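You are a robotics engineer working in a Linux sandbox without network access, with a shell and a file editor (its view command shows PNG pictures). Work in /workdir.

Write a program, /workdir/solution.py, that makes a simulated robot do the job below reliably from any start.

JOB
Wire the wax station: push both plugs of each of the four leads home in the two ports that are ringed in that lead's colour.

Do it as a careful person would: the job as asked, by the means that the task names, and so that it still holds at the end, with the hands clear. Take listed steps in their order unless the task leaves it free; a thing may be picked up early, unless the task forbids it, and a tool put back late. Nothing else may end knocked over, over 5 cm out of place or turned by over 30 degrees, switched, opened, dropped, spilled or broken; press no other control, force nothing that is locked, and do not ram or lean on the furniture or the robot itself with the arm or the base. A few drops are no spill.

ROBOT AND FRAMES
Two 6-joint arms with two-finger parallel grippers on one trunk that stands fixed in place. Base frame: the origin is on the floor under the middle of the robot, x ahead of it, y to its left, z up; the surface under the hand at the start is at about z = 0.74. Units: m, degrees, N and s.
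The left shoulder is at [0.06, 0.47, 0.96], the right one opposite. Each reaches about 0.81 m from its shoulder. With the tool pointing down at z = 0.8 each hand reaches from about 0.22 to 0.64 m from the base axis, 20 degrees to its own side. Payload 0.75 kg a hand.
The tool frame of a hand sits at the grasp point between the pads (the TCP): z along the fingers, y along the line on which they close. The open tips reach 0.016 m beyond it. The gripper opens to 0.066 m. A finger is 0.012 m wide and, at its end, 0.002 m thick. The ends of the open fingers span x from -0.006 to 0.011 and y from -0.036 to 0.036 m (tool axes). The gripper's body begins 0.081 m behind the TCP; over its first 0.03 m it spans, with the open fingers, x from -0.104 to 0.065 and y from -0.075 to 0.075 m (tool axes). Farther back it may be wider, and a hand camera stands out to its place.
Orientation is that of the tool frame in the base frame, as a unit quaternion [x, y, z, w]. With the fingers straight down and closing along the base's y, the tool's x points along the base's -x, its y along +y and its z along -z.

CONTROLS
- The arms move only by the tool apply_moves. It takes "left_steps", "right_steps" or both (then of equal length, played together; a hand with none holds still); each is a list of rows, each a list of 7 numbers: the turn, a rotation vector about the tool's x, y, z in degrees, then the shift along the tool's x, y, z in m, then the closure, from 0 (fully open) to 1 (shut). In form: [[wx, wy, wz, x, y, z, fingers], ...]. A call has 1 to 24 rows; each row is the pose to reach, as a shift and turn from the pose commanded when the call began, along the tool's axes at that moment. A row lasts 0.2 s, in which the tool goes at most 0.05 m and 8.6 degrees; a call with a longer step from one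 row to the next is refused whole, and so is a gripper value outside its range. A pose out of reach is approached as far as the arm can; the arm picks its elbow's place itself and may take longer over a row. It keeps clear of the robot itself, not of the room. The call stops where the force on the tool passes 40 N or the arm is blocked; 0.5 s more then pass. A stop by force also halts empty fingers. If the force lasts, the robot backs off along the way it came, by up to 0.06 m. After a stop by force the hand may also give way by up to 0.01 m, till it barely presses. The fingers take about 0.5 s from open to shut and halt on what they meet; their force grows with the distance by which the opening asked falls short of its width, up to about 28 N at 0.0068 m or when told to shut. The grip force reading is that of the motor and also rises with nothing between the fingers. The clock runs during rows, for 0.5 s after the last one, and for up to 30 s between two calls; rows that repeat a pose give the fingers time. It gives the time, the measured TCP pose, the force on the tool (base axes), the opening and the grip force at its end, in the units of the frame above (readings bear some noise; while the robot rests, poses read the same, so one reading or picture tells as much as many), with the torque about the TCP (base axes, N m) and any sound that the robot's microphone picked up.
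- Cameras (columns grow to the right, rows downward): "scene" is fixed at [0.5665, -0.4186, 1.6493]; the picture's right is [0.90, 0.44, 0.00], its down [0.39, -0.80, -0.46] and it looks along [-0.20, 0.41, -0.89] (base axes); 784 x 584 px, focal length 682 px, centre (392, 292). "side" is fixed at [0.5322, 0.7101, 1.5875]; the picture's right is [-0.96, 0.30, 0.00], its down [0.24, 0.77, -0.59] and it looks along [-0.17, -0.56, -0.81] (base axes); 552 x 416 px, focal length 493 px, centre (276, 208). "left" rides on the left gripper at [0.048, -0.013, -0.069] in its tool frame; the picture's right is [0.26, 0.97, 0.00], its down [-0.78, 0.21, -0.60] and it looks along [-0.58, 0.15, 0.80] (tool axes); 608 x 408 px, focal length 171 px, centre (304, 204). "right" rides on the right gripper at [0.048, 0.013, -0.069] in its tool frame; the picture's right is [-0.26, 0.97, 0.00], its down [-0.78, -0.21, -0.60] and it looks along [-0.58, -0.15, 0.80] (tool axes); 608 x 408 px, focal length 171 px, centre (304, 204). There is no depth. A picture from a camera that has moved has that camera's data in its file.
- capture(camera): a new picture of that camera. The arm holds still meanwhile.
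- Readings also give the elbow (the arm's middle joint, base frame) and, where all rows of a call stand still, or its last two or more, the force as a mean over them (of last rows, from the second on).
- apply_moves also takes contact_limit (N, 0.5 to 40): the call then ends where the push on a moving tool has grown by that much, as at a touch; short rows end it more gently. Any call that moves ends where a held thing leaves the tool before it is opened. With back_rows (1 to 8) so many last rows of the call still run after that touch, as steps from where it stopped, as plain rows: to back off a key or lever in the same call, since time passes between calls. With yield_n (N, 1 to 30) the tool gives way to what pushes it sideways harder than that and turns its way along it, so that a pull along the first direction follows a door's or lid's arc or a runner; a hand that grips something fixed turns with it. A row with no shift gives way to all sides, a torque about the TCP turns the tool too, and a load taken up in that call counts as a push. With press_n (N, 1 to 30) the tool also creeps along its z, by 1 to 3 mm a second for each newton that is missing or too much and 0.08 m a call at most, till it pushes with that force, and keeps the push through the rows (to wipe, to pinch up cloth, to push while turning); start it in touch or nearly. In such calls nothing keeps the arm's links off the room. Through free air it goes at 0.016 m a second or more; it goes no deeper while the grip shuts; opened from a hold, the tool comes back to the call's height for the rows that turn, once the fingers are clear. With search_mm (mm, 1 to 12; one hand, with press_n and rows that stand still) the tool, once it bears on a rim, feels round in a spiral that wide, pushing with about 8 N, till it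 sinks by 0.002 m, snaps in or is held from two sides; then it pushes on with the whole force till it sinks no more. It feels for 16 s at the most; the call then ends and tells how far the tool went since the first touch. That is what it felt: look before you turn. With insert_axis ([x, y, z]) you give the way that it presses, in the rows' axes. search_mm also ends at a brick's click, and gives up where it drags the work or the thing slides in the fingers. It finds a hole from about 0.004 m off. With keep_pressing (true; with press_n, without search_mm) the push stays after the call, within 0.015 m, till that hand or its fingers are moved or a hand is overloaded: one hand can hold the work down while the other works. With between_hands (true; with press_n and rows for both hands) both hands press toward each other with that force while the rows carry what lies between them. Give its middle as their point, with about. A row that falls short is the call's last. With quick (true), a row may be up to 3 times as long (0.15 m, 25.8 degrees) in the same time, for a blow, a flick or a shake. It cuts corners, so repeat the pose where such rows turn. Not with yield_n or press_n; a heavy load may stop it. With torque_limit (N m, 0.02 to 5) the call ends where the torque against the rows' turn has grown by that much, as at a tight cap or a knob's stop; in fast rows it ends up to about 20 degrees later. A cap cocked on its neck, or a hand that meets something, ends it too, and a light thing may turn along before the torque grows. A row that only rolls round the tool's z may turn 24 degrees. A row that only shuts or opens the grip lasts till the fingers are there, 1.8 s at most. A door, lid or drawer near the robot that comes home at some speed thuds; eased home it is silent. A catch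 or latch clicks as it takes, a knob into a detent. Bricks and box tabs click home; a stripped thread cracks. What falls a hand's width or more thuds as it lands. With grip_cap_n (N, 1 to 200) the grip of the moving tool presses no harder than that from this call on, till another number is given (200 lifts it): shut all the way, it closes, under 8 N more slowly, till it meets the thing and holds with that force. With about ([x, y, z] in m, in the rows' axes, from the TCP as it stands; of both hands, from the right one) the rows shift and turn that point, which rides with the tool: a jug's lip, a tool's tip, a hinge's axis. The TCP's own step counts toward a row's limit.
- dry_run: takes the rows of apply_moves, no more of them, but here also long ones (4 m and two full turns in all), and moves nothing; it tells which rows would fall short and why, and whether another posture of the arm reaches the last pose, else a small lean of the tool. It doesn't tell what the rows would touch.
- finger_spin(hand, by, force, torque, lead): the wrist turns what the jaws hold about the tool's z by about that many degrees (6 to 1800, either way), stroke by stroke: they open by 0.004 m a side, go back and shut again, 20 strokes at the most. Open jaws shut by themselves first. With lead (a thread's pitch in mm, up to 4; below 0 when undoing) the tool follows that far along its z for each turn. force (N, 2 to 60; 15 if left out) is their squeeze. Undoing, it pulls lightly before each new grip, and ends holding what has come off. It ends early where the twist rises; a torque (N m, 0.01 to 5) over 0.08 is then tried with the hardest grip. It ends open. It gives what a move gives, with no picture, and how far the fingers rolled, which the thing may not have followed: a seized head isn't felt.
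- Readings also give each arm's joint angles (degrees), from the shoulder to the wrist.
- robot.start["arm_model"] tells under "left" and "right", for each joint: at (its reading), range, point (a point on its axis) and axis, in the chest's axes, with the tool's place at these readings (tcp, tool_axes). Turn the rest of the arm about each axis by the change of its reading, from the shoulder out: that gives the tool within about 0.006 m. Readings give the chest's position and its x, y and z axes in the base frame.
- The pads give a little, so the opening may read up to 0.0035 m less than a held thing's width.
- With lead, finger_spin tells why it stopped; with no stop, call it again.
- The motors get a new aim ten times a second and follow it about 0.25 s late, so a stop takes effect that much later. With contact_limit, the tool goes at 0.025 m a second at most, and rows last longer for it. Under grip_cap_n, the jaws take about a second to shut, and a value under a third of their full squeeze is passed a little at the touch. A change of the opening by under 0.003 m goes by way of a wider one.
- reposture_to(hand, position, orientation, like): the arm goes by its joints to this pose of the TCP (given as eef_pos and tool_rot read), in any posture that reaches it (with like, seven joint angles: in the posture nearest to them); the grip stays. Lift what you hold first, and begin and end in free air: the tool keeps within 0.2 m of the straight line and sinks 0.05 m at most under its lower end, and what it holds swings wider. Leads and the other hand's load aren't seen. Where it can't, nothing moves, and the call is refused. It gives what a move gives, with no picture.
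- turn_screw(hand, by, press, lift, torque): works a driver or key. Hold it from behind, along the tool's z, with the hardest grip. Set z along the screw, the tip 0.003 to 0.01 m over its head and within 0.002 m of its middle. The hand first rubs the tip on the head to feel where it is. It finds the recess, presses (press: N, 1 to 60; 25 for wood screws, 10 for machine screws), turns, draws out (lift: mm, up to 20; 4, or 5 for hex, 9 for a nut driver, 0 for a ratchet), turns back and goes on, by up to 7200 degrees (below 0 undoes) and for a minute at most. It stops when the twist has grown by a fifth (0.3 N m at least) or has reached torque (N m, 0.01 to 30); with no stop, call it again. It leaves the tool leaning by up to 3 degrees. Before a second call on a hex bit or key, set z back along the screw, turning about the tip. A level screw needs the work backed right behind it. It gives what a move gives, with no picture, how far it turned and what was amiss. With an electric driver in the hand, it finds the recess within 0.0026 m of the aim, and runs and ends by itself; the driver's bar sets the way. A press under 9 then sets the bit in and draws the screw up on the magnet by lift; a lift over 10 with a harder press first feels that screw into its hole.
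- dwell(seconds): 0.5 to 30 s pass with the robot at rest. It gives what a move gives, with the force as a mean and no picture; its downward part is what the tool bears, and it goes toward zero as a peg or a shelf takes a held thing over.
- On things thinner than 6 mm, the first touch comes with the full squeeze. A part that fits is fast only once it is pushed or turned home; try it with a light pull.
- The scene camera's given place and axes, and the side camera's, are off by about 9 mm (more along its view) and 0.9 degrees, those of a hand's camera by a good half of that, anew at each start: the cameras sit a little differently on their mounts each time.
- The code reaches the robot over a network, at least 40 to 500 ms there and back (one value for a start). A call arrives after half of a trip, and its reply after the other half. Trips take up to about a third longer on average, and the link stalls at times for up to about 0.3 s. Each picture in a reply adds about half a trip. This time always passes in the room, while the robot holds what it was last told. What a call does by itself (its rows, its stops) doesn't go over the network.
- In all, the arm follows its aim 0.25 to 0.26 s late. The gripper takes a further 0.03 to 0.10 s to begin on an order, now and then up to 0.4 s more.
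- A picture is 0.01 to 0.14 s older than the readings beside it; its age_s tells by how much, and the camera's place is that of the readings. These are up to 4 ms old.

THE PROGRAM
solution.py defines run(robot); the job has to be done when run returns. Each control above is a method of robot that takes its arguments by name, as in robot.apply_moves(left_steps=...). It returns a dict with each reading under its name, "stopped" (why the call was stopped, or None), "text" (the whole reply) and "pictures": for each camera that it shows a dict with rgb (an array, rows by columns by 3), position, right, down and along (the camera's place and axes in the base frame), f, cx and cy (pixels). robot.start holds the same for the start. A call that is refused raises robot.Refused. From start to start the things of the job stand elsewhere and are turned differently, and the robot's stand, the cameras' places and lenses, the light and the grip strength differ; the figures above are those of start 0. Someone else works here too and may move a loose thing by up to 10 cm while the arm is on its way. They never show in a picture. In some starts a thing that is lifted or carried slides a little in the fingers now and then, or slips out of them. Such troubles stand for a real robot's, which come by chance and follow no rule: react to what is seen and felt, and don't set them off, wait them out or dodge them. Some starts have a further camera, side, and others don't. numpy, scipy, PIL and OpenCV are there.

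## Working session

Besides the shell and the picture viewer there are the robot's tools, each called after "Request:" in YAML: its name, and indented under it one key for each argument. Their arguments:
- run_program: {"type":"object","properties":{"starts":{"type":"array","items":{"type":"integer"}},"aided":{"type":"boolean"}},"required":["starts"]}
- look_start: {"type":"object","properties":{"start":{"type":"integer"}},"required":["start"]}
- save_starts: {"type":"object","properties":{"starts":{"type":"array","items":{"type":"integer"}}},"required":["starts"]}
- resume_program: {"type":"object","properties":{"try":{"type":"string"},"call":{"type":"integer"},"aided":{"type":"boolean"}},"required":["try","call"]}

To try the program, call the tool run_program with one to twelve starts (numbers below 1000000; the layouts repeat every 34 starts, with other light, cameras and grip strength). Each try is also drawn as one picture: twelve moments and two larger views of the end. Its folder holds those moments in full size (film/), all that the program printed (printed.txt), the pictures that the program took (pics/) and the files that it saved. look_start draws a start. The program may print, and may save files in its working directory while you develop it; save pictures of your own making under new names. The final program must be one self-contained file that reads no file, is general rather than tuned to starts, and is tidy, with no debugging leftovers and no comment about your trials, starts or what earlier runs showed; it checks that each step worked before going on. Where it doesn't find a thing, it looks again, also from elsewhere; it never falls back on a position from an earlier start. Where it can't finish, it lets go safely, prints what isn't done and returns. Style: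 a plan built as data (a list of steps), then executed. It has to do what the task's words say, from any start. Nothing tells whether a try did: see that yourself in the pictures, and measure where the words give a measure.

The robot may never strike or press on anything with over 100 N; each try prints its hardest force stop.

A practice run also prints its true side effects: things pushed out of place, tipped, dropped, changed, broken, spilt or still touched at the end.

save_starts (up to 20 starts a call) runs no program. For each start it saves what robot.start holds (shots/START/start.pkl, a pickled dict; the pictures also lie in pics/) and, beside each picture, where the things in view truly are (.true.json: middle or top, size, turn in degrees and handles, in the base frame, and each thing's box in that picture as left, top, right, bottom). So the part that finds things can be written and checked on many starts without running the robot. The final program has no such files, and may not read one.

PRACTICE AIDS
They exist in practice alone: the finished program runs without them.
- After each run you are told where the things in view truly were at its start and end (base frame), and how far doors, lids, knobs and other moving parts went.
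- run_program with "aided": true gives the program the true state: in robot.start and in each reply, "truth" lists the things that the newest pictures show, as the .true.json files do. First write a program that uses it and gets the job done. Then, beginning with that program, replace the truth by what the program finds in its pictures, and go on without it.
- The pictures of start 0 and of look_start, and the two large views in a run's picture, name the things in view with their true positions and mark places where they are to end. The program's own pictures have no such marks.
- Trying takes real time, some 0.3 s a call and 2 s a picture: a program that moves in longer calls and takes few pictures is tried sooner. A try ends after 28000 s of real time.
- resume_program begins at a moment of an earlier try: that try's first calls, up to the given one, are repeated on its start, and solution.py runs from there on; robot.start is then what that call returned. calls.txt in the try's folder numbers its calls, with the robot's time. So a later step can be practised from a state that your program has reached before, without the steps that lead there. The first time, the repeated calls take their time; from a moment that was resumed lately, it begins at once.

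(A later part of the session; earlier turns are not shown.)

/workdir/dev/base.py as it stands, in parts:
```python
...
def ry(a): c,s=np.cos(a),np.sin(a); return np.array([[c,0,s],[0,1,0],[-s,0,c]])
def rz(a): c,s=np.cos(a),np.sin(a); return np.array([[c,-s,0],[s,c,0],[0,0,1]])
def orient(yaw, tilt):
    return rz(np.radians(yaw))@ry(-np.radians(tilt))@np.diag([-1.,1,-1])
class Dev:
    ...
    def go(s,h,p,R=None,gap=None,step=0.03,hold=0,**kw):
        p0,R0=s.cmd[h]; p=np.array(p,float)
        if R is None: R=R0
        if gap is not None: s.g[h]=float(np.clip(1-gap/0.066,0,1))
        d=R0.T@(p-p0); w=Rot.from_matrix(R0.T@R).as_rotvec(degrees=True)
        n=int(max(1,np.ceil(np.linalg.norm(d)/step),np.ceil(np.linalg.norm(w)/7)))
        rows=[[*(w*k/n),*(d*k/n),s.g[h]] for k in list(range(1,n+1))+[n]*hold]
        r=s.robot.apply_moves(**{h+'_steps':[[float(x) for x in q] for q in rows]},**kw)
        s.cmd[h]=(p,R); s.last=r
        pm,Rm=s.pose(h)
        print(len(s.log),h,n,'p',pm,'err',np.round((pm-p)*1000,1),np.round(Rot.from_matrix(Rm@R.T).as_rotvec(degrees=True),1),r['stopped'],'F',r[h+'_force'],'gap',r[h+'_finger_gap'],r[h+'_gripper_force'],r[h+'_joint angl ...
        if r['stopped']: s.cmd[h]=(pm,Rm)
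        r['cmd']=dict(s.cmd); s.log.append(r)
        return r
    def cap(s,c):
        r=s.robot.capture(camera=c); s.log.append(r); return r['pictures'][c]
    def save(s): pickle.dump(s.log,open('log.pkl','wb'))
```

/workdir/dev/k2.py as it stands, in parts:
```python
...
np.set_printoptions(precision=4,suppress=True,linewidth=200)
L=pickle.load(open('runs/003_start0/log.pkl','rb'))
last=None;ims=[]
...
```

View /workdir/dev/a.png

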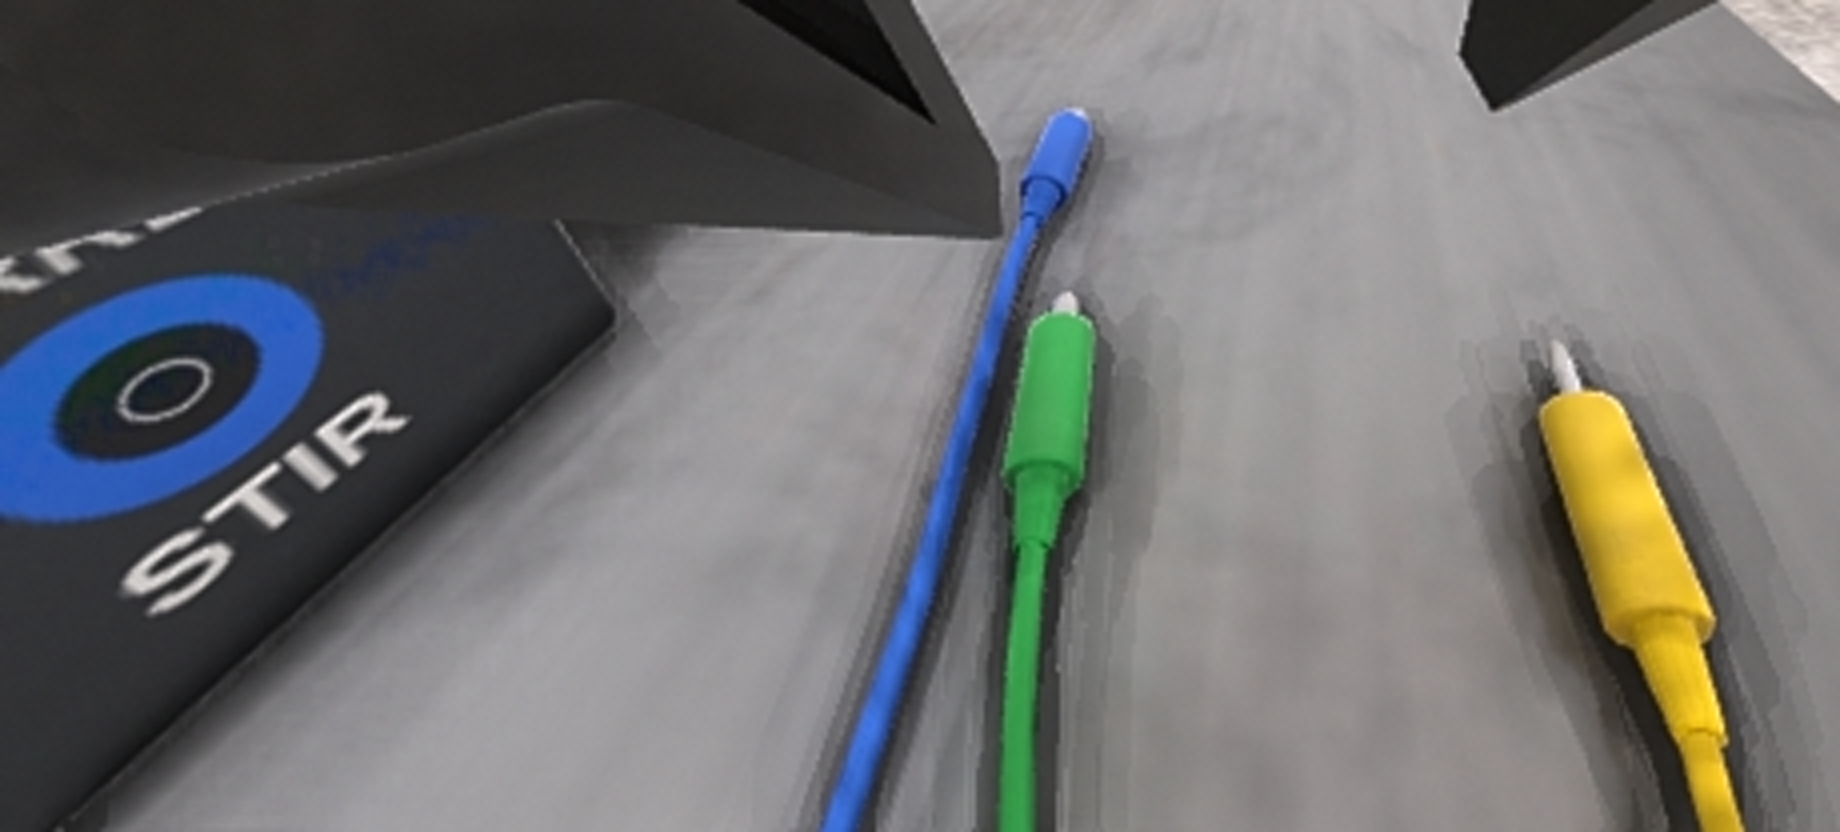

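```bash
cd /workdir; grep -E -A3 '^5 right' runs/004_start0/printed.txt | cut -c1-600 | head -3; grep -E 'stopped|touch' runs/004_start0/printed.txt | tail -1; cat > dev/lg.py <<'E'
"""lg.py run scale ncol crop(x0,y0,x1,y1|-) idx..."""
import sys,cv2,numpy as np,pickle,glob
run=glob.glob(f'/workdir/runs/{sys.argv[1]}*')[0]
L=pickle.load(open(run+'/log.pkl','rb')); sc=float(sys.argv[2]); nc=int(sys.argv[3]); crop=sys.argv[4]
ims=[]
for i in sys.argv[5:]:
    (n,c),=list(L[int(i)]['pictures'].items())[:1]
    im=c['rgb'][:,:,::-1]
    im=im[::-1,::-1] if n in('left','right') else cv2.resize(im,(608,408))
    if crop!='-': x0,y0,x1,y1=map(int,crop.split(',')); im=im[y0:y1,x0:x1]
    im=cv2.resize(im,None,fx=sc,fy=sc,interpolation=cv2.INTER_CUBIC if sc>1 else cv2.INTER_AREA)
    cv2.putText(im,i,(5,20),0,0.7,(0,255,255),2); ims.append(im)
while len(ims)%nc: ims.append(ims[0]*0)
cv2.imwrite('/workdir/dev/a.png',np.vstack([np.hstack(ims[i:i+nc]) for i in range(0,len(ims),nc)]))
E
python3 dev/lg.py 004 2 3 160,110,460,408 4 6 8 12 14 16 18 20 24
```

```text
5 right 9 p [ 0.3065 -0.1893  0.7606] err [-1.4  4.4 23.3] [0.3 0.1 0.2] stopped in row 7 (right hand): the force on the tool changed by as much as was asked; the commanded pose now lies on the row's line, as far along as the tool got F [-0.1, 2.0, 2.1] gap 0.0296 0.1 [57.4, 40.7, 0.0, 95.0, -17.4, 70.2, 154.7]
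t: 6.4
left_eef_pos: [0.3413, 0.2423, 1.0926]
stopped in row 7 (right hand): the force on the tool changed by as much as was asked; the commanded pose now lies on the row's line, as far along as the tool got
```

View /workdir/dev/a.png

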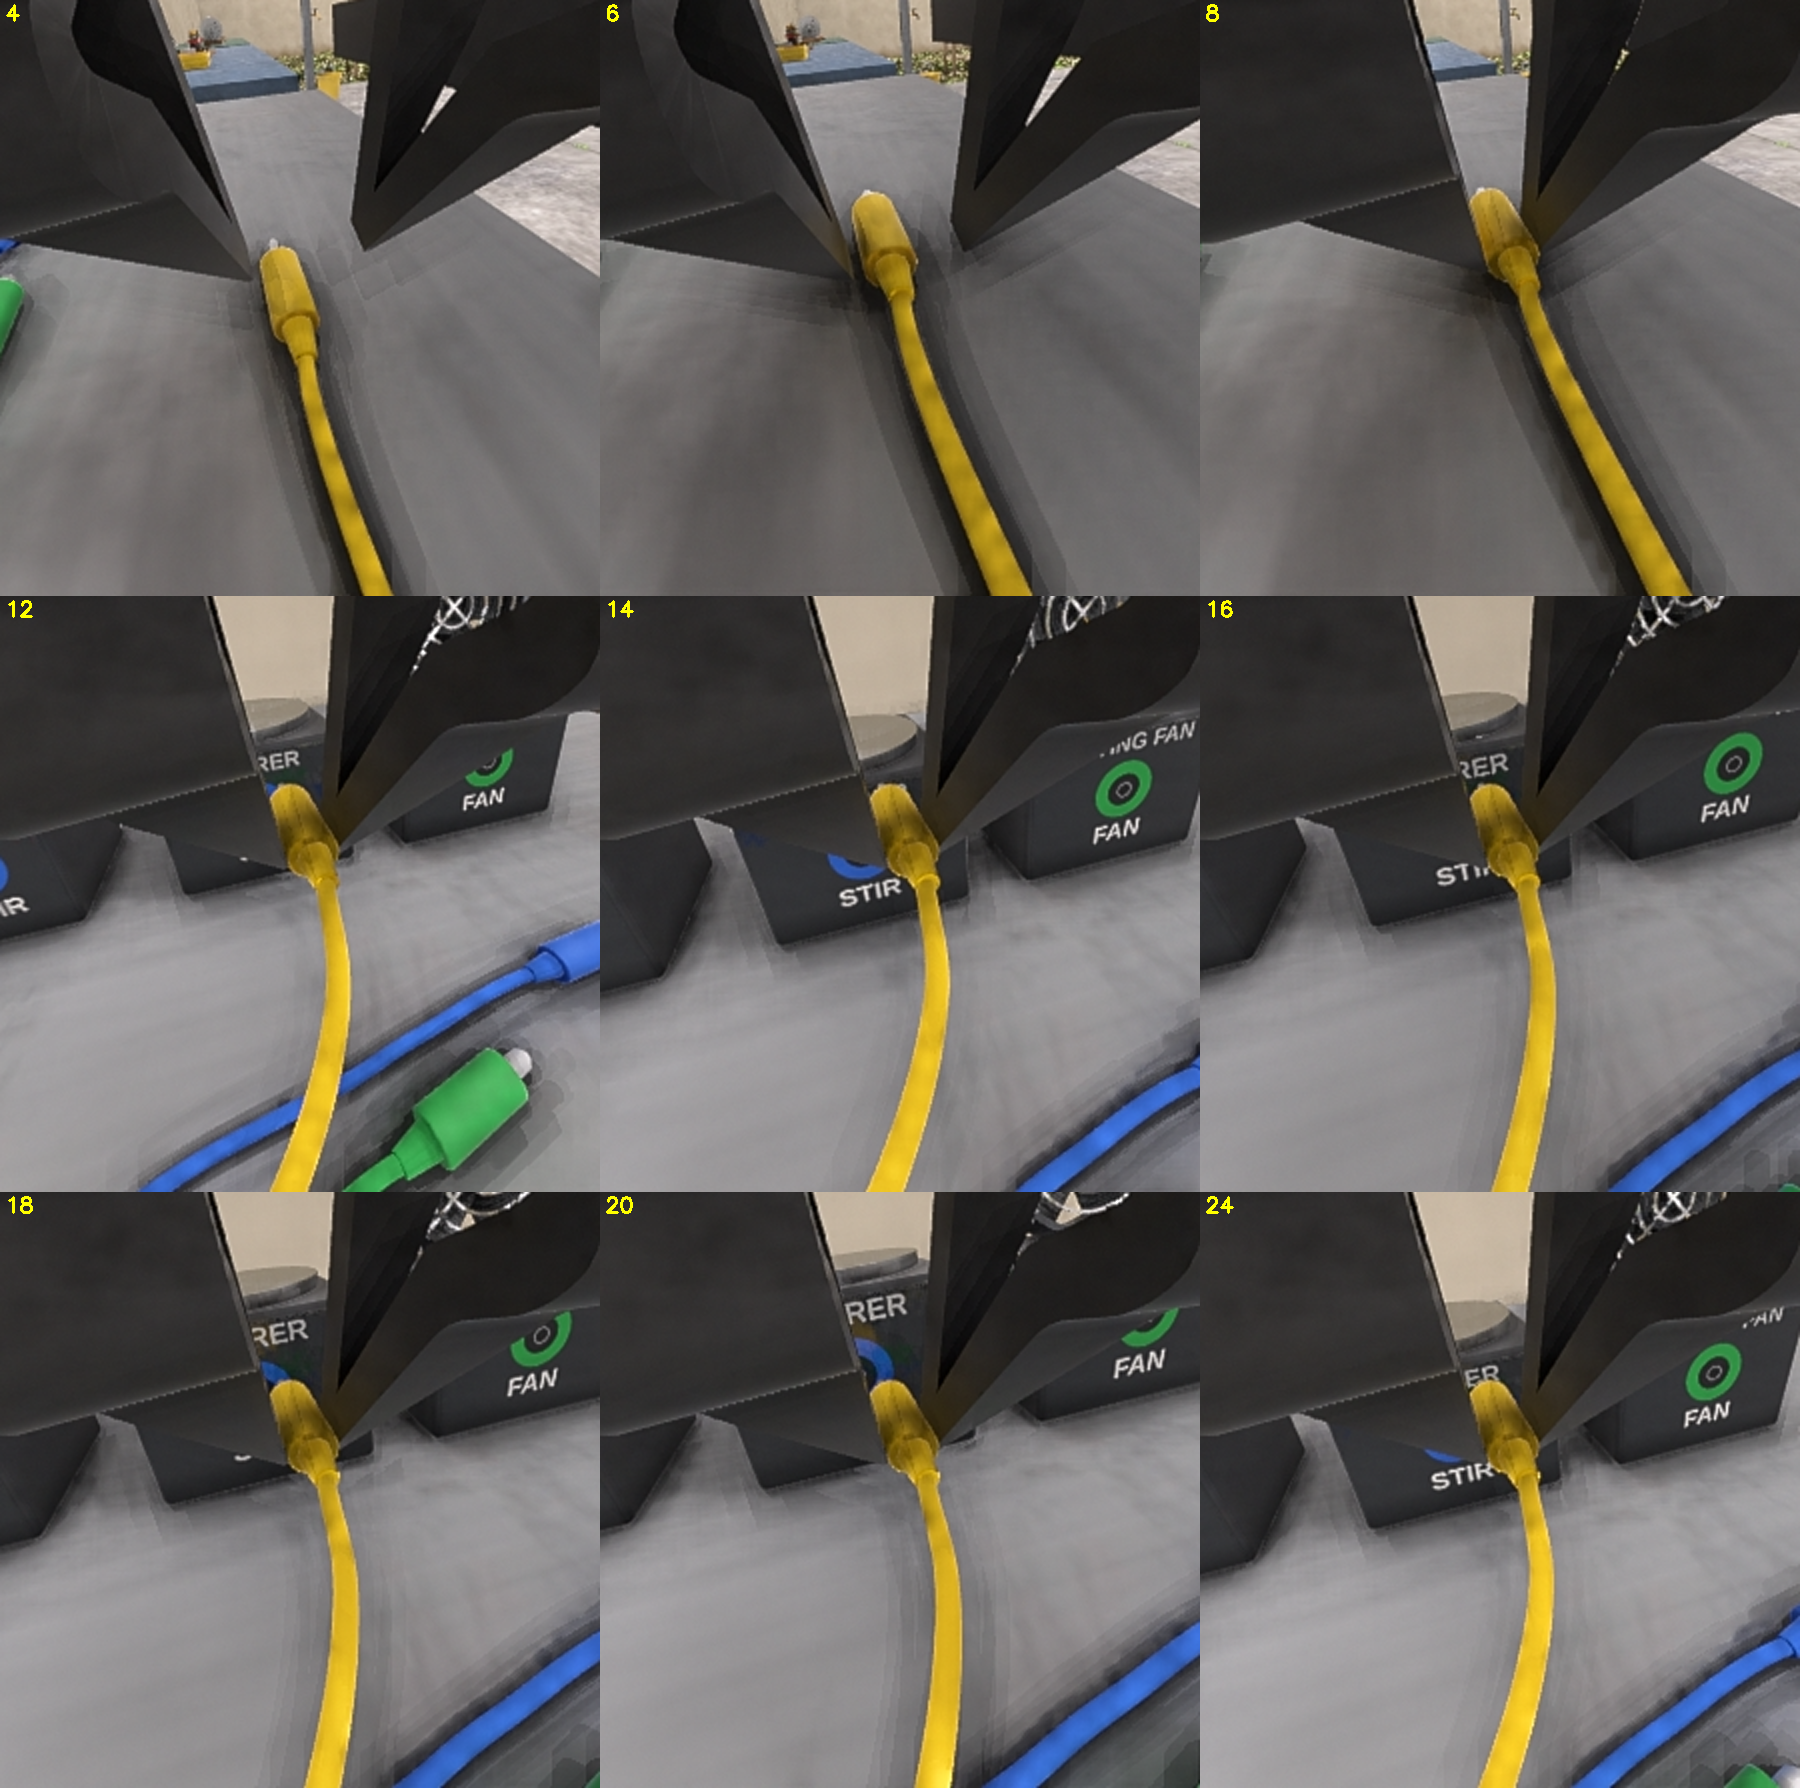

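```bash
cd /workdir; cat >> dev/base.py <<'E'
SH={'left':np.array([0.06,0.47,0.96]),'right':np.array([0.06,-0.47,0.96])}
SG={'left':-1,'right':1}
UP=np.array([0.05955,0,0.3]); FORE=0.3; HAND=0.1997
LO=np.radians([-175,-104,2,-175,-105,-175]); HI=np.radians([175,70,178,175,126,175])
def joints(r,h):
    q=np.radians(np.array(r[h+'_joint angles'])[[0,1,3,4,5,6]]); s=SG[h]
    return q*[s,1,1,s,1,s]
def fk(h,q):
    A=rz(q[0])@ry(q[1]); B=A@ry(q[2]); R=B@rz(q[3])@ry(q[4])@rz(q[5])
    return SH[h]+A@UP+B[:,2]*FORE+R[:,2]*HAND,R
def ik(h,p,R,flip=False):
    w=p-HAND*R[:,2]-SH[h]; r=np.hypot(w[0],w[1]); d=np.linalg.norm(w); U=np.linalg.norm(UP); o=np.arctan2(UP[0],UP[2])
    c=(d*d-U*U-FORE*FORE)/(2*U*FORE)
    if abs(c)>1: return None
    e=np.arccos(c); q1=np.arctan2(w[1],w[0]); q2=np.arctan2(r,w[2])-np.arctan2(FORE*np.sin(e),U+FORE*np.cos(e))-o; q3=e+o
    M=(rz(q1)@ry(q2+q3)).T@R
    s=-1 if flip else 1
    q=np.array([q1,q2,q3,np.arctan2(s*M[1,2],s*M[0,2]),s*np.arccos(np.clip(M[2,2],-1,1)),np.arctan2(s*M[2,1],-s*M[2,0])])
    return q
def ok(q,m=5): return q is not None and np.all(q>LO+np.radians(m)) and np.all(q<HI-np.radians(m))
CAMP={'left':np.array([0.0478,-0.0127,-0.0694]),'right':np.array([0.0478,0.0127,-0.0694])}
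def _camR(s):
    a=np.array([-0.577,0.153*s,0.802]); a/=np.linalg.norm(a); r=np.cross(a,[0,0,1.]); r/=np.linalg.norm(r)
    return np.c_[r,np.cross(a,r),a]
CAMR={'left':_camR(1),'right':_camR(-1)}
E
cat > dev/k3.py <<'E'
exec(open('dev/base.py').read())
L=pickle.load(open('runs/004_start0/log.pkl','rb'))
print(CAMR)
h='right'; prev=None
for r in L[1:]:
    if 'cmd' in r:
        q=joints(r,h); p,R=np.array(r[h+'_eef_pos']),Rot.from_quat(r[h+'_tool_rot']).as_matrix()
        qm=ik(h,p,R); qc=ik(h,*r['cmd'][h])
        if prev is not None: print(np.round(np.degrees(qm-prev),2),np.round(np.degrees(qc-qm),2),np.round(np.degrees(qm-q),2))
        prev=qm
E
python3 dev/k3.py | head -70
cat dev/base.py > solution.py; cat >> solution.py <<'E'
def run(robot):
    D=Dev(robot); rng=np.random.default_rng(1)
    for h,ys in (('right',(-0.3,0.08)),('left',(0.0,0.38))):
        o='left' if h=='right' else 'right'
        D.go(o,[0.3,0.5*-SG[o],1.05],orient(0,0))
        n=0; yy=np.linspace(*ys,36)
        while n<36:
            T=np.array([0.51,yy[n],0.785]); R=orient(rng.uniform(-85,85),rng.uniform(0,35))
            p=np.array([rng.uniform(0.3,0.44),yy[n]+rng.uniform(-0.12,0.12),rng.uniform(0.82,0.92)])
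            c=CAMR[h].T@(R.T@(T-p)-CAMP[h]); u,v=c[:2]/c[2]*171
            q=ik(h,p,R)
            if c[2]<0.05 or abs(u)>200 or v>-25-0.1*abs(u) and abs(u)>30 or v<-180 or not ok(q,10) or q[4]<0.3: continue
            D.go(h,p,R); D.cap(h); n+=1
        D.cap('scene'); D.cap('side')
    D.save()
E
```

```text
{'left': array([[ 0.2563, -0.7754, -0.5771],
       [ 0.9666,  0.2056,  0.153 ],
       [-0.    , -0.5971,  0.8022]]), 'right': array([[-0.2563, -0.7754, -0.5771],
       [ 0.9666, -0.2056, -0.153 ],
       [ 0.    , -0.5971,  0.8022]])}
[-0.13  5.31 -0.18 -0.22 -4.18  1.24] [-0.45  0.33  0.77 -0.56 -0.6   0.6 ] [ 0.03  0.07 -0.09  0.02  0.15 -0.01]
[-0.05  2.74  0.03 -0.43 -2.42  1.12] [0. 0. 0. 0. 0. 0.] [-0.02  0.   -0.07 -0.01  0.12  0.11]
[-0.03  0.02 -0.05 -0.01  0.02 -0.03] [ 0.03 -0.02  0.05  0.01 -0.02  0.03] [ 0.04  0.12 -0.11 -0.03  0.14  0.08]
[-0.   -5.68 -0.04  0.45  5.71 -1.85] [ 0.04 -0.71  0.11  0.12  0.33 -0.07] [ 0.04  0.05 -0.15  0.02  0.15  0.02]
[ -9.82 -10.48  13.31 -24.54 -42.17 -72.84] [-0.16 -0.67  0.11 -0.07 -0.24 -0.38] [ 0.02 -0.03  0.06  0.08 -0.01 -0.01]
[-3.31  1.64 -4.17  3.25 -0.08 -6.37] [ 0.13  0.66 -1.07 -0.41  0.2   0.09] [ 0.01  0.01 -0.01  0.03  0.   -0.08]
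[-0.02  2.   -0.21 -1.73 -1.4   2.04] [ 0.16  0.5  -0.47 -0.86 -0.11  0.65] [-0.02  0.01 -0.12  0.11  0.1  -0.14]
[-0.02  1.66  0.1  -2.03 -1.47  2.34] [ 0.18  0.5  -0.35 -0.88 -0.04  0.71] [-0.04 -0.03 -0.01  0.08  0.03 -0.1 ]
[ 0.02  1.44 -0.   -2.33 -1.3   2.7 ] [ 0.16  0.64 -0.24 -0.56  0.04  0.34] [-0.02  0.01 -0.02 -0.15 -0.07  0.2 ]
[ 0.32 -4.71  0.85  4.72  3.89 -4.82] [ 0.81 -0.75  0.03 -0.04  0.31 -0.2 ] [ 0.    0.    0.04 -0.34  0.02  0.38]
[-0.06 -0.09  0.03  0.68  0.16 -0.89] [ 0.58 -0.36 -0.54 -0.42  0.2   0.1 ] [-0.06  0.02  0.06 -0.06 -0.02  0.09]
[ 0.03 -0.02 -0.19  0.28 -0.01 -0.58] [ 0.25 -0.04 -0.9  -0.4   0.26  0.09] [-0.03 -0.01  0.07 -0.18 -0.13  0.2 ]
[ 0.03 -0.01 -0.45  0.11  0.07 -0.28] [-0.07  0.28 -1.01 -0.21  0.25 -0.22] [ 0.   -0.02  0.12 -0.27 -0.06  0.32]
[-0.26  0.13 -0.8   0.34  0.26 -0.6 ] [-0.09  0.46 -0.78 -0.24  0.05 -0.21] [ 0.04  0.01  0.03 -0.33 -0.01  0.33]
[-0.03  0.01 -0.06  0.06  0.03 -0.09] [ 0.22  0.14 -0.15 -0.61 -0.04  0.47] [ 0.02  0.02 -0.04 -0.17  0.02  0.24]
[-0.08  0.01  0.16  0.01 -0.06  0.31] [ 0.59 -0.18  0.25 -0.92 -0.04  0.75] [-0.07  0.03 -0.08  0.14 -0.03 -0.05]
[ 0.07 -0.04  0.8  -0.71 -0.18  0.94] [ 0.81 -0.44 -0.01 -0.51  0.09  0.39] [ 0.01 -0.01  0.03 -0.17 -0.02  0.19]
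[ 0.21 -0.02  0.47 -0.12  0.01  0.27] [ 0.89 -0.72  0.07 -0.69  0.04  0.71] [ 0.02 -0.03 -0.01  0.01 -0.01 -0.04]
[ 0.35 -0.32  0.45 -0.34 -0.07  0.66] [ 0.84 -0.7   0.16 -0.64  0.07  0.64] [-0.03  0.05  0.04 -0.03  0.02  0.13]
[ 0.34 -0.24  0.44 -0.26  0.01  0.58] [ 0.81 -0.76  0.26 -0.68  0.03  0.66] [ 0.    0.01 -0.02 -0.09  0.02  0.1 ]
[ 0.41 -0.31  0.52 -0.28  0.04  0.66] [ 0.7  -0.74  0.28 -0.69 -0.04  0.59] [ 0.01 -0.   -0.   -0.17  0.06  0.16]
[ 0.2  -0.43  0.91 -0.55 -0.27  0.8 ] [ 0.81 -0.6  -0.1  -0.43  0.2   0.38] [ 0.02 -0.03  0.2  -0.21 -0.21  0.26]
[ 0.06 -0.02 -0.01  0.02  0.05  0.02] [ 0.44 -0.28 -0.62 -0.17  0.18 -0.24] [ 0.08 -0.06  0.09 -0.29 -0.05  0.38]
[ 0.01  0.02 -0.1   0.31  0.11 -0.64] [ 0.13 -0.01 -1.05 -0.18  0.09 -0.19] [-0.02 -0.04  0.1  -0.18  0.06  0.14]
[-0.32  0.07 -0.62  0.5   0.   -0.94] [ 0.15  0.22 -0.97 -0.39  0.13  0.16] [-0.03  0.03 -0.12  0.01  0.06 -0.1 ]
[-0.19  0.   -0.64  0.16 -0.01 -0.43] [ 0.03  0.51 -0.87 -0.25  0.18  0.  ] [-0.02  0.04  0.04 -0.23  0.05  0.17]
[-0.04  0.22 -0.49  0.43  0.28 -0.27] [ 0.37  0.6  -0.93 -0.52  0.24  0.3 ] [ 0.03 -0.05 -0.05  0.11  0.03 -0.1 ]
[-0.01  0.29 -0.7   0.29  0.5  -0.09] [ 0.67  0.62 -0.79 -0.64  0.07  0.41] [ 0.02  0.04 -0.05  0.1   0.03 -0.09]
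[ 0.16  0.33 -0.5   0.12  0.21 -0.02] [ 0.8   0.6  -0.86 -0.59  0.19  0.45] [-0.02  0.07 -0.05  0.12 -0.06 -0.12]
[ 0.35  0.43 -0.76  0.15  0.56  0.15] [ 0.73  0.48 -0.67 -0.57 -0.03  0.31] [ 0.03  0.11 -0.11  0.07  0.1   0.03]
[-0.   -0.11  0.12 -0.04 -0.39  0.01] [ 0.45  0.27 -0.22 -0.7   0.02  0.29] [ 0.03 -0.1   0.01  0.03 -0.09  0.04]
[-0.02  0.02  0.3  -0.2  -0.42  0.07] [ 0.18 -0.05  0.05 -0.67  0.1   0.2 ] [ 0.01  0.01  0.11 -0.07 -0.11  0.12]
[-0.19  0.02  0.36 -0.17 -0.25  0.08] [ 0.08 -0.38  0.24 -0.67  0.02  0.1 ] [ 0.03  0.04  0.07 -0.14 -0.16  0.2 ]
[-0.26 -0.    0.49 -0.16 -0.13 -0.01] [ 0.05 -0.68  0.3  -0.68 -0.18  0.09] [ 0.06  0.03 -0.04 -0.1   0.01  0.29]
[-0.24 -0.27  0.77 -0.43 -0.48 -0.03] [-0.01 -0.72  0.09 -0.41 -0.03  0.09] [ 0.03  0.07  0.03 -0.24  0.03  0.25]
[-0.42 -0.32  0.55 -0.13 -0.41  0.18] [ 0.12 -0.7   0.08 -0.46  0.04 -0.12] [ 0.1  -0.05  0.08 -0.26  0.03  0.43]
[-0.23 -0.19  0.52 -0.05 -0.27 -0.29] [ 0.04 -0.81  0.09 -0.58 -0.01  0.14] [ 0.08  0.06 -0.1  -0.01  0.15  0.14]
[-0.33 -0.5   0.58  0.09 -0.4  -0.17] [ 0.07 -0.6   0.04 -0.83  0.06  0.27] [-0.06 -0.04  0.08  0.08 -0.15 -0.03]
[ 0.01 -0.02  0.07 -0.3   0.05  0.25] [ 0.36 -0.28 -0.55 -0.37  0.34  0.06] [-0.04 -0.07  0.05 -0.22 -0.1   0.22]
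[-0.01 -0.   -0.12  0.21  0.36 -0.17] [ 0.67  0.01 -0.97 -0.41  0.3   0.27] [-0.05 -0.07  0.02 -0.01 -0.03  0.05]
[ 0.22  0.07 -0.51 -0.08  0.41  0.21] [ 0.75  0.24 -1.   -0.16  0.23  0.08] [ 0.07  0.01 -0.09 -0.19  0.07  0.27]
[ 0.26  0.06 -0.65  0.43  0.31 -0.39] [ 0.78  0.48 -0.89 -0.42  0.25  0.5 ] [ 0.03 -0.03 -0.04  0.04  0.08 -0.13]
[ 0.06  0.04 -0.18  0.16  0.46  0.15] [ 0.72  0.07 -0.81 -0.15  0.14 -0.16] [ 0.09  0.01 -0.02 -0.19  0.04  0.22]
[-0.01 -0.03  0.02  0.58  0.2  -0.52] [ 0.73 -0.26 -0.93 -0.31  0.3  -0.15] [-0.02 -0.01 -0.   -0.11 -0.06  0.19]
[-0.02 -0.01 -0.03  0.38  0.28 -0.51] [ 0.75 -0.61 -1.   -0.27  0.39 -0.15] [-0.04 -0.02  0.07 -0.04 -0.08  0.08]
[ 0.01 -0.25 -0.09  0.46  0.36 -0.75] [ 0.75 -0.71 -1.02 -0.32  0.39  0.1 ] [-0.03  0.02  0.08 -0.07 -0.12  0.03]
[ 0.02 -0.02 -0.02 -0.1  -0.1   0.11] [ 0.73 -0.34 -0.89 -0.63  0.13  0.49] [-0.02  0.    0.06 -0.07 -0.12  0.14]
[ 0.01 -0.01 -0.08 -0.25 -0.18  0.35] [ 0.72  0.03 -0.7  -0.8  -0.05  0.64] [-0.01 -0.01 -0.02 -0.02 -0.    0.09]
[ 0.02  0.01 -0.02 -0.65 -0.4   0.75] [ 0.7   0.38 -0.59 -0.57 -0.01  0.41] [ 0.01  0.   -0.04 -0.08 -0.01  0.05]
[-0.02  0.2   0.04 -0.35 -0.33  0.39] [ 0.73  0.55 -0.53 -0.65 -0.03  0.54] [-0.01  0.   -0.   -0.03 -0.04  0.03]
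[ 0.04  0.38 -0.05 -0.47 -0.49  0.6 ] [ 0.69  0.53 -0.39 -0.62  0.11  0.47] [ 0.02 -0.01  0.05  0.   -0.03  0.03]
[ 0.03  0.31  0.06 -0.58 -0.27  0.76] [ 0.66  0.59 -0.37 -0.49  0.03  0.25] [ 0.05 -0.    0.11 -0.18 -0.    0.29]
[ 0.    0.33 -0.01 -0.32 -0.24  0.38] [ 0.66  0.64 -0.28 -0.63 -0.07  0.42] [ 0.06  0.03 -0.   -0.2  -0.04  0.27]
[-0.02  0.41 -0.04 -0.36 -0.32  0.31] [ 0.68  0.61 -0.17 -0.73 -0.08  0.66] [ 0.04 -0.06 -0.04 -0.06 -0.07  0.08]
[ 0.05  0.11 -0.11  0.32  0.35 -0.07] [ 0.63  0.12 -0.14 -0.59 -0.1   0.17] [-0.01  0.04 -0.04 -0.04  0.09  0.11]
[-0.02 -0.05  0.15  0.12 -0.09 -0.2 ] [ 0.65 -0.21 -0.36 -0.25  0.33 -0.17] [-0.04 -0.01  0.1  -0.22 -0.1   0.21]
[ 0.03 -0.04  0.    0.55  0.43 -0.64] [ 0.62 -0.53 -0.45 -0.35  0.25 -0.06] [-0.   -0.05  0.1  -0.17 -0.07  0.17]
[ 0.01 -0.02 -0.05  0.32  0.41 -0.49] [ 0.61 -0.88 -0.48 -0.23  0.19 -0.1 ] [ 0.    0.03  0.05 -0.15  0.04  0.28]
```

Request:
run_program:
  starts: [0,12]

```text
start 0: the program ran to its end; ended at 180 s after 150 calls; force stops 0; side effects: none; picture: runs/005_start0/film.png
truly, at the start (base frame, m): green lead middle [0.321, 0.029, 0.744]; green plug middle [0.278, 0.269, 0.746], turned -179.0 degrees; green plug middle [0.398, -0.204, 0.746], turned 14.0 degrees; red lead middle [0.345, 0.239, 0.744]; red plug middle [0.336, 0.484, 0.746], turned 180.0 degrees; red plug middle [0.38, -0.003, 0.746], turned 12.0 degrees; blue lead middle [0.399, -0.028, 0.742]; blue plug middle [0.376, 0.216, 0.746], turned -178.0 degrees; blue plug middle [0.423, -0.273, 0.746], turned 7.0 degrees; yellow lead middle [0.328, 0.042, 0.742]; yellow plug middle [0.357, 0.281, 0.746], turned 8.0 degrees; yellow plug middle [0.308, -0.197, 0.746], turned 155.0 degrees
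truly, at the end (base frame, m): green lead middle [0.321, 0.029, 0.744]; green plug middle [0.278, 0.269, 0.746], turned -179.0 degrees; green plug middle [0.398, -0.204, 0.746], turned 14.0 degrees; red lead middle [0.345, 0.239, 0.744]; red plug middle [0.336, 0.484, 0.746], turned 180.0 degrees; red plug middle [0.38, -0.003, 0.746], turned 12.0 degrees; blue lead middle [0.399, -0.028, 0.742]; blue plug middle [0.376, 0.216, 0.746], turned -178.0 degrees; blue plug middle [0.423, -0.273, 0.746], turned 7.0 degrees; yellow lead middle [0.328, 0.042, 0.742]; yellow plug middle [0.357, 0.281, 0.746], turned 8.0 degrees; yellow plug middle [0.308, -0.197, 0.746], turned 155.0 degrees; insulating tape middle [0.798, 0.48, 0.749], turned -104.0 degrees
t 8 p [0.4353 0.0999 0.8648] err [-0.7  1.   1.3] [ 0.1  0.4 -0.4] None F [-5.7, 7.7, 0.8] gap 0.0662 0.1 [53.4, 47.5, 0.0, 56.7, -24.0, 86.0, 114.3]
119 left 18 p [0.385  0.1585 0.8852] err [ 0.2 -1.1 -4.4] [ 0.2  0.5 -0.2] None F [4.3, -5.0, -2.1] gap 0.0662 0.1 [39.0, 12.3, 0.0, 114.1, 22.4, 29.7, -40.6]
121 left 15 p [0.3969 0.33   0.8962] err [-1.9 -1.3  0.6] [-0.2 -0.  -0.6] None F [-3.5, 2.7, -0.1] gap 0.0662 0.1 [36.1, 5.5, 0.0, 120.9, -33.4, 50.8, 94.8]
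123 left 4 p [0.4209 0.2222 0.8927] err [0.2 3.5 1.7] [0.1 0.1 0.1] None F [-3.5, 4.9, -0.3] gap 0.0662 0.0 [47.6, 21.5, 0.0, 98.7, -33.7, 63.6, 105.0]
125 left 5 p [0.4323 0.3445 0.8477] err [ 2.5 -2.4 -2.9] [0.1 0.3 0.2] None F [5.1, -2.2, -1.2] gap 0.0662 0.0 [23.6, 15.4, 0.0, 113.9, -13.8, 45.2, 64.8]
127 left 8 p [0.3644 0.305  0.8822] err [-1.2  3.  -6.1] [ 0.6  0.8 -0.1] None F [0.4, -0.2, -4.3] gap 0.0662 0.1 [33.8, 10.8, 0.0, 112.6, -10.4, 62.9, 123.5]
129 left 22 p [0.4117 0.3578 0.914 ] err [-3.3 -3.1  0.6] [-0.5  0.4  0.1] None F [-4.6, 0.1, 0.3] gap 0.0662 0.0 [2.0, 0.7, 0.0, 126.3, 44.9, 45.0, -91.7]
131 left 21 p [0.4038 0.327  0.8773] err [-1.8 -0.1  1.3] [-0.1  0.1 -0.7] None F [-4.5, 3.4, 0.1] gap 0.0662 0.1 [29.5, 14.5, 0.0, 108.7, -14.8, 61.8, 114.6]
133 left 16 p [0.3744 0.4018 0.8978] err [ 1.6 -3.5 -0.3] [-0.5  0.1 -0.1] None F [3.1, -1.9, -0.5] gap 0.0662 0.1 [2.2, -11.6, 0.0, 144.3, 45.7, 23.2, -68.0]
135 left 6 p [0.4366 0.3392 0.8788] err [-1.6  1.5  1.1] [-0.5  0.1  0.5] None F [-5.2, 1.6, 0.9] gap 0.0662 0.0 [12.9, 11.0, 0.0, 114.1, 17.7, 45.8, -60.8]
137 left 5 p [0.3501 0.3955 0.8333] err [ 1.4 -4.8 -0.4] [-0.3  0.2 -0.2] None F [4.5, -1.7, -2.4] gap 0.0662 0.1 [8.1, -1.0, 0.0, 145.0, 31.0, 18.7, -53.2]
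139 left 9 p [0.3794 0.2711 0.8531] err [0.3 3.  1.2] [ 0.  -0.   0.1] None F [-3.5, 4.3, -0.3] gap 0.0662 0.0 [40.6, 11.8, 0.0, 119.7, -24.5, 43.0, 81.3]
141 left 3 p [0.4024 0.2391 0.9158] err [-3.6  0.5  0.7] [ 0.2 -0.2 -0.6] None F [-5.1, 2.7, 0.0] gap 0.0662 0.1 [40.1, 14.4, 0.0, 100.3, -14.0, 64.2, 88.2]
143 left 7 p [0.375  0.2554 0.8819] err [0.5 2.5 1.4] [-0.1  0.2  0.1] None F [-5.8, 4.7, 0.0] gap 0.0662 0.1 [46.5, 25.0, 0.0, 95.9, -24.2, 81.0, 137.5]
145 left 19 p [0.4272 0.3948 0.8653] err [-3.3 -3.   0.9] [-0.5  0.2  0. ] None F [-4.8, 0.7, 0.5] gap 0.0662 0.0 [9.1, 10.6, 0.0, 116.5, 6.2, 46.9, -37.2]
147 left 5 p [0.4205 0.3352 0.8549] err [-0.5  2.6  2.6] [-0.1  0.1  0.8] None F [-5.8, 1.2, 0.9] gap 0.0662 0.0 [14.7, 13.4, 0.0, 115.6, 15.8, 45.5, -69.5]

start 12: the program ran to its end; ended at 195 s after 150 calls; force stops 0; side effects: none; picture: runs/005_start12/film.png
truly, at the start (base frame, m): green lead middle [0.238, -0.062, 0.743]; green plug middle [0.238, 0.184, 0.746], turned 180.0 degrees; green plug middle [0.239, -0.308, 0.746], turned 1.0 degrees; red lead middle [0.3, 0.162, 0.743]; red plug middle [0.294, 0.408, 0.746], turned -179.0 degrees; red plug middle [0.307, -0.083, 0.746], turned 2.0 degrees; blue lead middle [0.408, -0.085, 0.743]; blue plug middle [0.424, 0.161, 0.747], turned -13.0 degrees; blue plug middle [0.39, -0.33, 0.746], turned 175.0 degrees; yellow lead middle [0.447, 0.197, 0.743]; yellow plug middle [0.496, 0.44, 0.746], turned -11.0 degrees; yellow plug middle [0.395, -0.046, 0.746], turned 168.0 degrees
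truly, at the end (base frame, m): green lead middle [0.238, -0.062, 0.743]; green plug middle [0.238, 0.184, 0.746], turned 180.0 degrees; green plug middle [0.239, -0.308, 0.746], turned 1.0 degrees; red lead middle [0.3, 0.162, 0.743]; red plug middle [0.294, 0.408, 0.746], turned -179.0 degrees; red plug middle [0.307, -0.083, 0.746], turned 2.0 degrees; blue lead middle [0.408, -0.085, 0.743]; blue plug middle [0.424, 0.161, 0.747], turned -13.0 degrees; blue plug middle [0.39, -0.33, 0.746], turned 175.0 degrees; yellow lead middle [0.447, 0.197, 0.743]; yellow plug middle [0.496, 0.44, 0.746], turned -11.0 degrees; yellow plug middle [0.395, -0.046, 0.746], turned 168.0 degrees; insulating tape middle [0.798, 0.48, 0.749], turned -104.0 degrees
61.4, 54.3]
117 left 8 p [0.4364 0.1002 0.8639] err [0.4 1.3 0.4] [-0.   0.5 -0.3] None F [-5.2, 6.5, 0.8] gap 0.066 0.1 [53.3, 47.7, 0.0, 56.5, -23.8, 86.1, 114.3]
119 left 18 p [0.3846 0.1567 0.8851] err [-0.2 -2.9 -4.5] [0.5 0.5 0.1] None F [3.9, -4.3, -1.3] gap 0.066 0.1 [39.4, 12.5, 0.0, 113.8, 21.3, 29.8, -39.1]
121 left 15 p [0.3963 0.3293 0.8976] err [-2.5 -2.   2. ] [-0.1 -0.  -0.8] None F [-4.7, 3.4, 0.1] gap 0.066 0.0 [36.2, 5.3, 0.0, 120.8, -33.3, 51.0, 94.5]
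123 left 4 p [0.4196 0.2213 0.8923] err [-1.1  2.6  1.3] [ 0.1  0.1 -0.2] None F [-3.1, 5.0, -0.7] gap 0.066 0.1 [47.8, 21.5, 0.0, 99.0, -33.7, 63.4, 105.1]
125 left 5 p [0.4307 0.3443 0.8496] err [ 0.9 -2.6 -1. ] [0.1 0.7 0.4] None F [4.7, -1.9, -1.7] gap 0.066 0.1 [23.6, 15.1, 0.0, 113.8, -13.5, 45.8, 64.9]
127 left 8 p [0.3637 0.3038 0.8827] err [-1.9  1.8 -5.6] [ 0.4  0.8 -0.3] None F [0.8, 0.2, -4.0] gap 0.066 0.1 [33.9, 10.7, 0.0, 112.6, -10.3, 63.0, 123.4]
129 left 22 p [0.4113 0.3578 0.9127] err [-3.7 -3.1 -0.7] [-0.4  0.3 -0.2] None F [-5.4, -0.7, 0.4] gap 0.066 0.0 [2.0, 0.8, 0.0, 126.4, 45.0, 44.9, -92.1]
131 left 21 p [0.4045 0.3263 0.8776] err [-1.1 -0.8  1.6] [-0.2  0.  -0.7] None F [-4.5, 2.5, 0.5] gap 0.066 0.1 [29.6, 14.5, 0.0, 108.5, -14.8, 61.8, 114.6]
133 left 16 p [0.3731 0.4018 0.8978] err [ 0.3 -3.5 -0.3] [-0.6  0.  -0.4] None F [3.4, -1.1, -0.7] gap 0.066 0.0 [1.9, -11.8, 0.0, 144.6, 46.9, 23.3, -69.3]
135 left 6 p [0.4362 0.3388 0.8788] err [-2.   1.1  1.1] [-0.5  0.2  0.8] None F [-4.2, 1.6, 0.8] gap 0.066 0.1 [13.0, 10.9, 0.0, 114.3, 17.6, 45.7, -60.5]
137 left 5 p [0.3497 0.3972 0.8338] err [ 1.  -3.1  0.1] [-0.4  0.4 -0.6] None F [4.1, -1.1, -2.1] gap 0.066 0.1 [7.4, -1.1, 0.0, 144.9, 31.9, 19.4, -54.9]
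139 left 9 p [0.3804 0.2699 0.8539] err [1.3 1.8 2. ] [-0.  -0.1 -0.3] None F [-3.1, 3.8, 0.8] gap 0.066 0.1 [40.6, 11.9, 0.0, 119.4, -24.7, 43.0, 81.3]
141 left 3 p [0.4041 0.2379 0.9166] err [-1.9 -0.7  1.5] [-0.1 -0.2 -0.9] None F [-3.8, 3.8, 0.1] gap 0.066 0.1 [40.0, 14.5, 0.0, 99.8, -13.8, 64.4, 87.8]
143 left 7 p [0.376  0.2547 0.8817] err [1.5 1.8 1.2] [-0.1  0.2 -0.1] None F [-3.3, 5.0, 0.1] gap 0.066 0.2 [46.5, 25.3, 0.0, 95.6, -24.1, 81.1, 137.3]
145 left 19 p [0.4279 0.395  0.8652] err [-2.6 -2.8  0.8] [-0.5  0.1  0.3] None F [-4.8, 0.8, 1.2] gap 0.066 0.1 [9.1, 10.6, 0.0, 116.5, 6.2, 46.8, -36.8]
147 left 5 p [0.4193 0.3333 0.8523] err [-1.7  0.7  0. ] [-0.3  0.3  0.6] None F [-4.0, 1.5, 1.4] gap 0.066 0.1 [14.9, 13.6, 0.0, 115.9, 16.2, 45.1, -69.8]
```

```bash
cd /workdir; sed -i "s/^np.set_printoptions.*/&\nimport builtins\ndef dbg(*a):\n    with open('dbg.txt','a') as f: builtins.print(*a,file=f)/; s/        print(len(s.log)/        dbg(len(s.log)/" dev/base.py
cat > dev/c1.py <<'E'
exec(open('dev/base.py').read())
import json,collections
S=collections.defaultdict(list)
for s in range(34):
    d=pickle.load(open(f'shots/{s}/start.pkl','rb'))
    for c in ('left','right','scene','side'):
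        im=d['pictures'][c]['rgb']; hsv=cv2.cvtColor(im.astype(np.float32)/255,cv2.COLOR_RGB2HSV)
        for t in json.load(open(f'shots/{s}/pics/000_{c}.true.json'))['things']:
            if 'plug' in t['name'] and 'box' in t:
                x0,y0,x1,y1=t['box']; P=hsv[max(y0,0):y1,max(x0,0):x1].reshape(-1,3)
                if len(P)<150: continue
                ch=P[:,1]*P[:,2]; P=P[ch>=np.percentile(ch,85)]
                P[:,0]=(P[:,0]+60)%360-60
                S[t['name'],c in('left','right')].append(np.median(P,0))
        S['table',c in('left','right')].append(np.median(hsv.reshape(-1,3),0))
for k,v in sorted(S.items()): print(k,len(v),*np.percentile(v,[1,5,50,95,99],axis=0).T.round(2))
E
python3 dev/c1.py; python3 dev/lg.py 005_start12 0.75 4 - 3 7 11 15 19 23 27 31 35 39 43 47 80 90 100 110 120 130 140 148
```

```text
('blue plug', False) 70 [218.94 219.44 220.98 222.04 223.13] [0.59 0.63 0.68 0.71 0.72] [0.65 0.66 0.77 0.93 0.97]
('blue plug', True) 89 [217.77 218.51 220.86 221.77 222.5 ] [0.6  0.62 0.68 0.72 0.72] [0.58 0.66 0.83 0.99 1.  ]
('green plug', False) 74 [124.88 127.53 131.64 135.33 135.92] [0.53 0.57 0.61 0.65 0.65] [0.49 0.52 0.61 0.73 0.81]
('green plug', True) 90 [125.21 127.57 132.5  135.89 137.54] [0.56 0.57 0.61 0.65 0.66] [0.51 0.56 0.66 0.88 0.93]
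('red plug', False) 73 [0.47 0.91 2.4  3.95 4.3 ] [0.64 0.65 0.7  0.74 0.76] [0.65 0.66 0.8  0.91 0.95]
('red plug', True) 94 [-0.03  0.83  2.24  3.67  3.98] [0.63 0.64 0.7  0.74 0.75] [0.65 0.71 0.83 0.99 1.  ]
('table', False) 68 [ 18.35  26.67  67.5  246.5  263.25] [0.02 0.03 0.05 0.13 0.16] [0.37 0.43 0.5  0.6  0.64]
('table', True) 68 [ 21.55  26.75  45.63 217.5  226.32] [0.04 0.05 0.07 0.14 0.21] [0.37 0.43 0.54 0.68 0.76]
('yellow plug', False) 80 [43.85 44.97 47.51 50.76 51.61] [0.69 0.72 0.79 0.82 0.85] [0.72 0.76 0.91 1.   1.  ]
('yellow plug', True) 91 [45.52 46.54 48.72 56.75 59.37] [0.61 0.66 0.77 0.83 0.84] [0.73 0.79 0.93 1.   1.  ]
```

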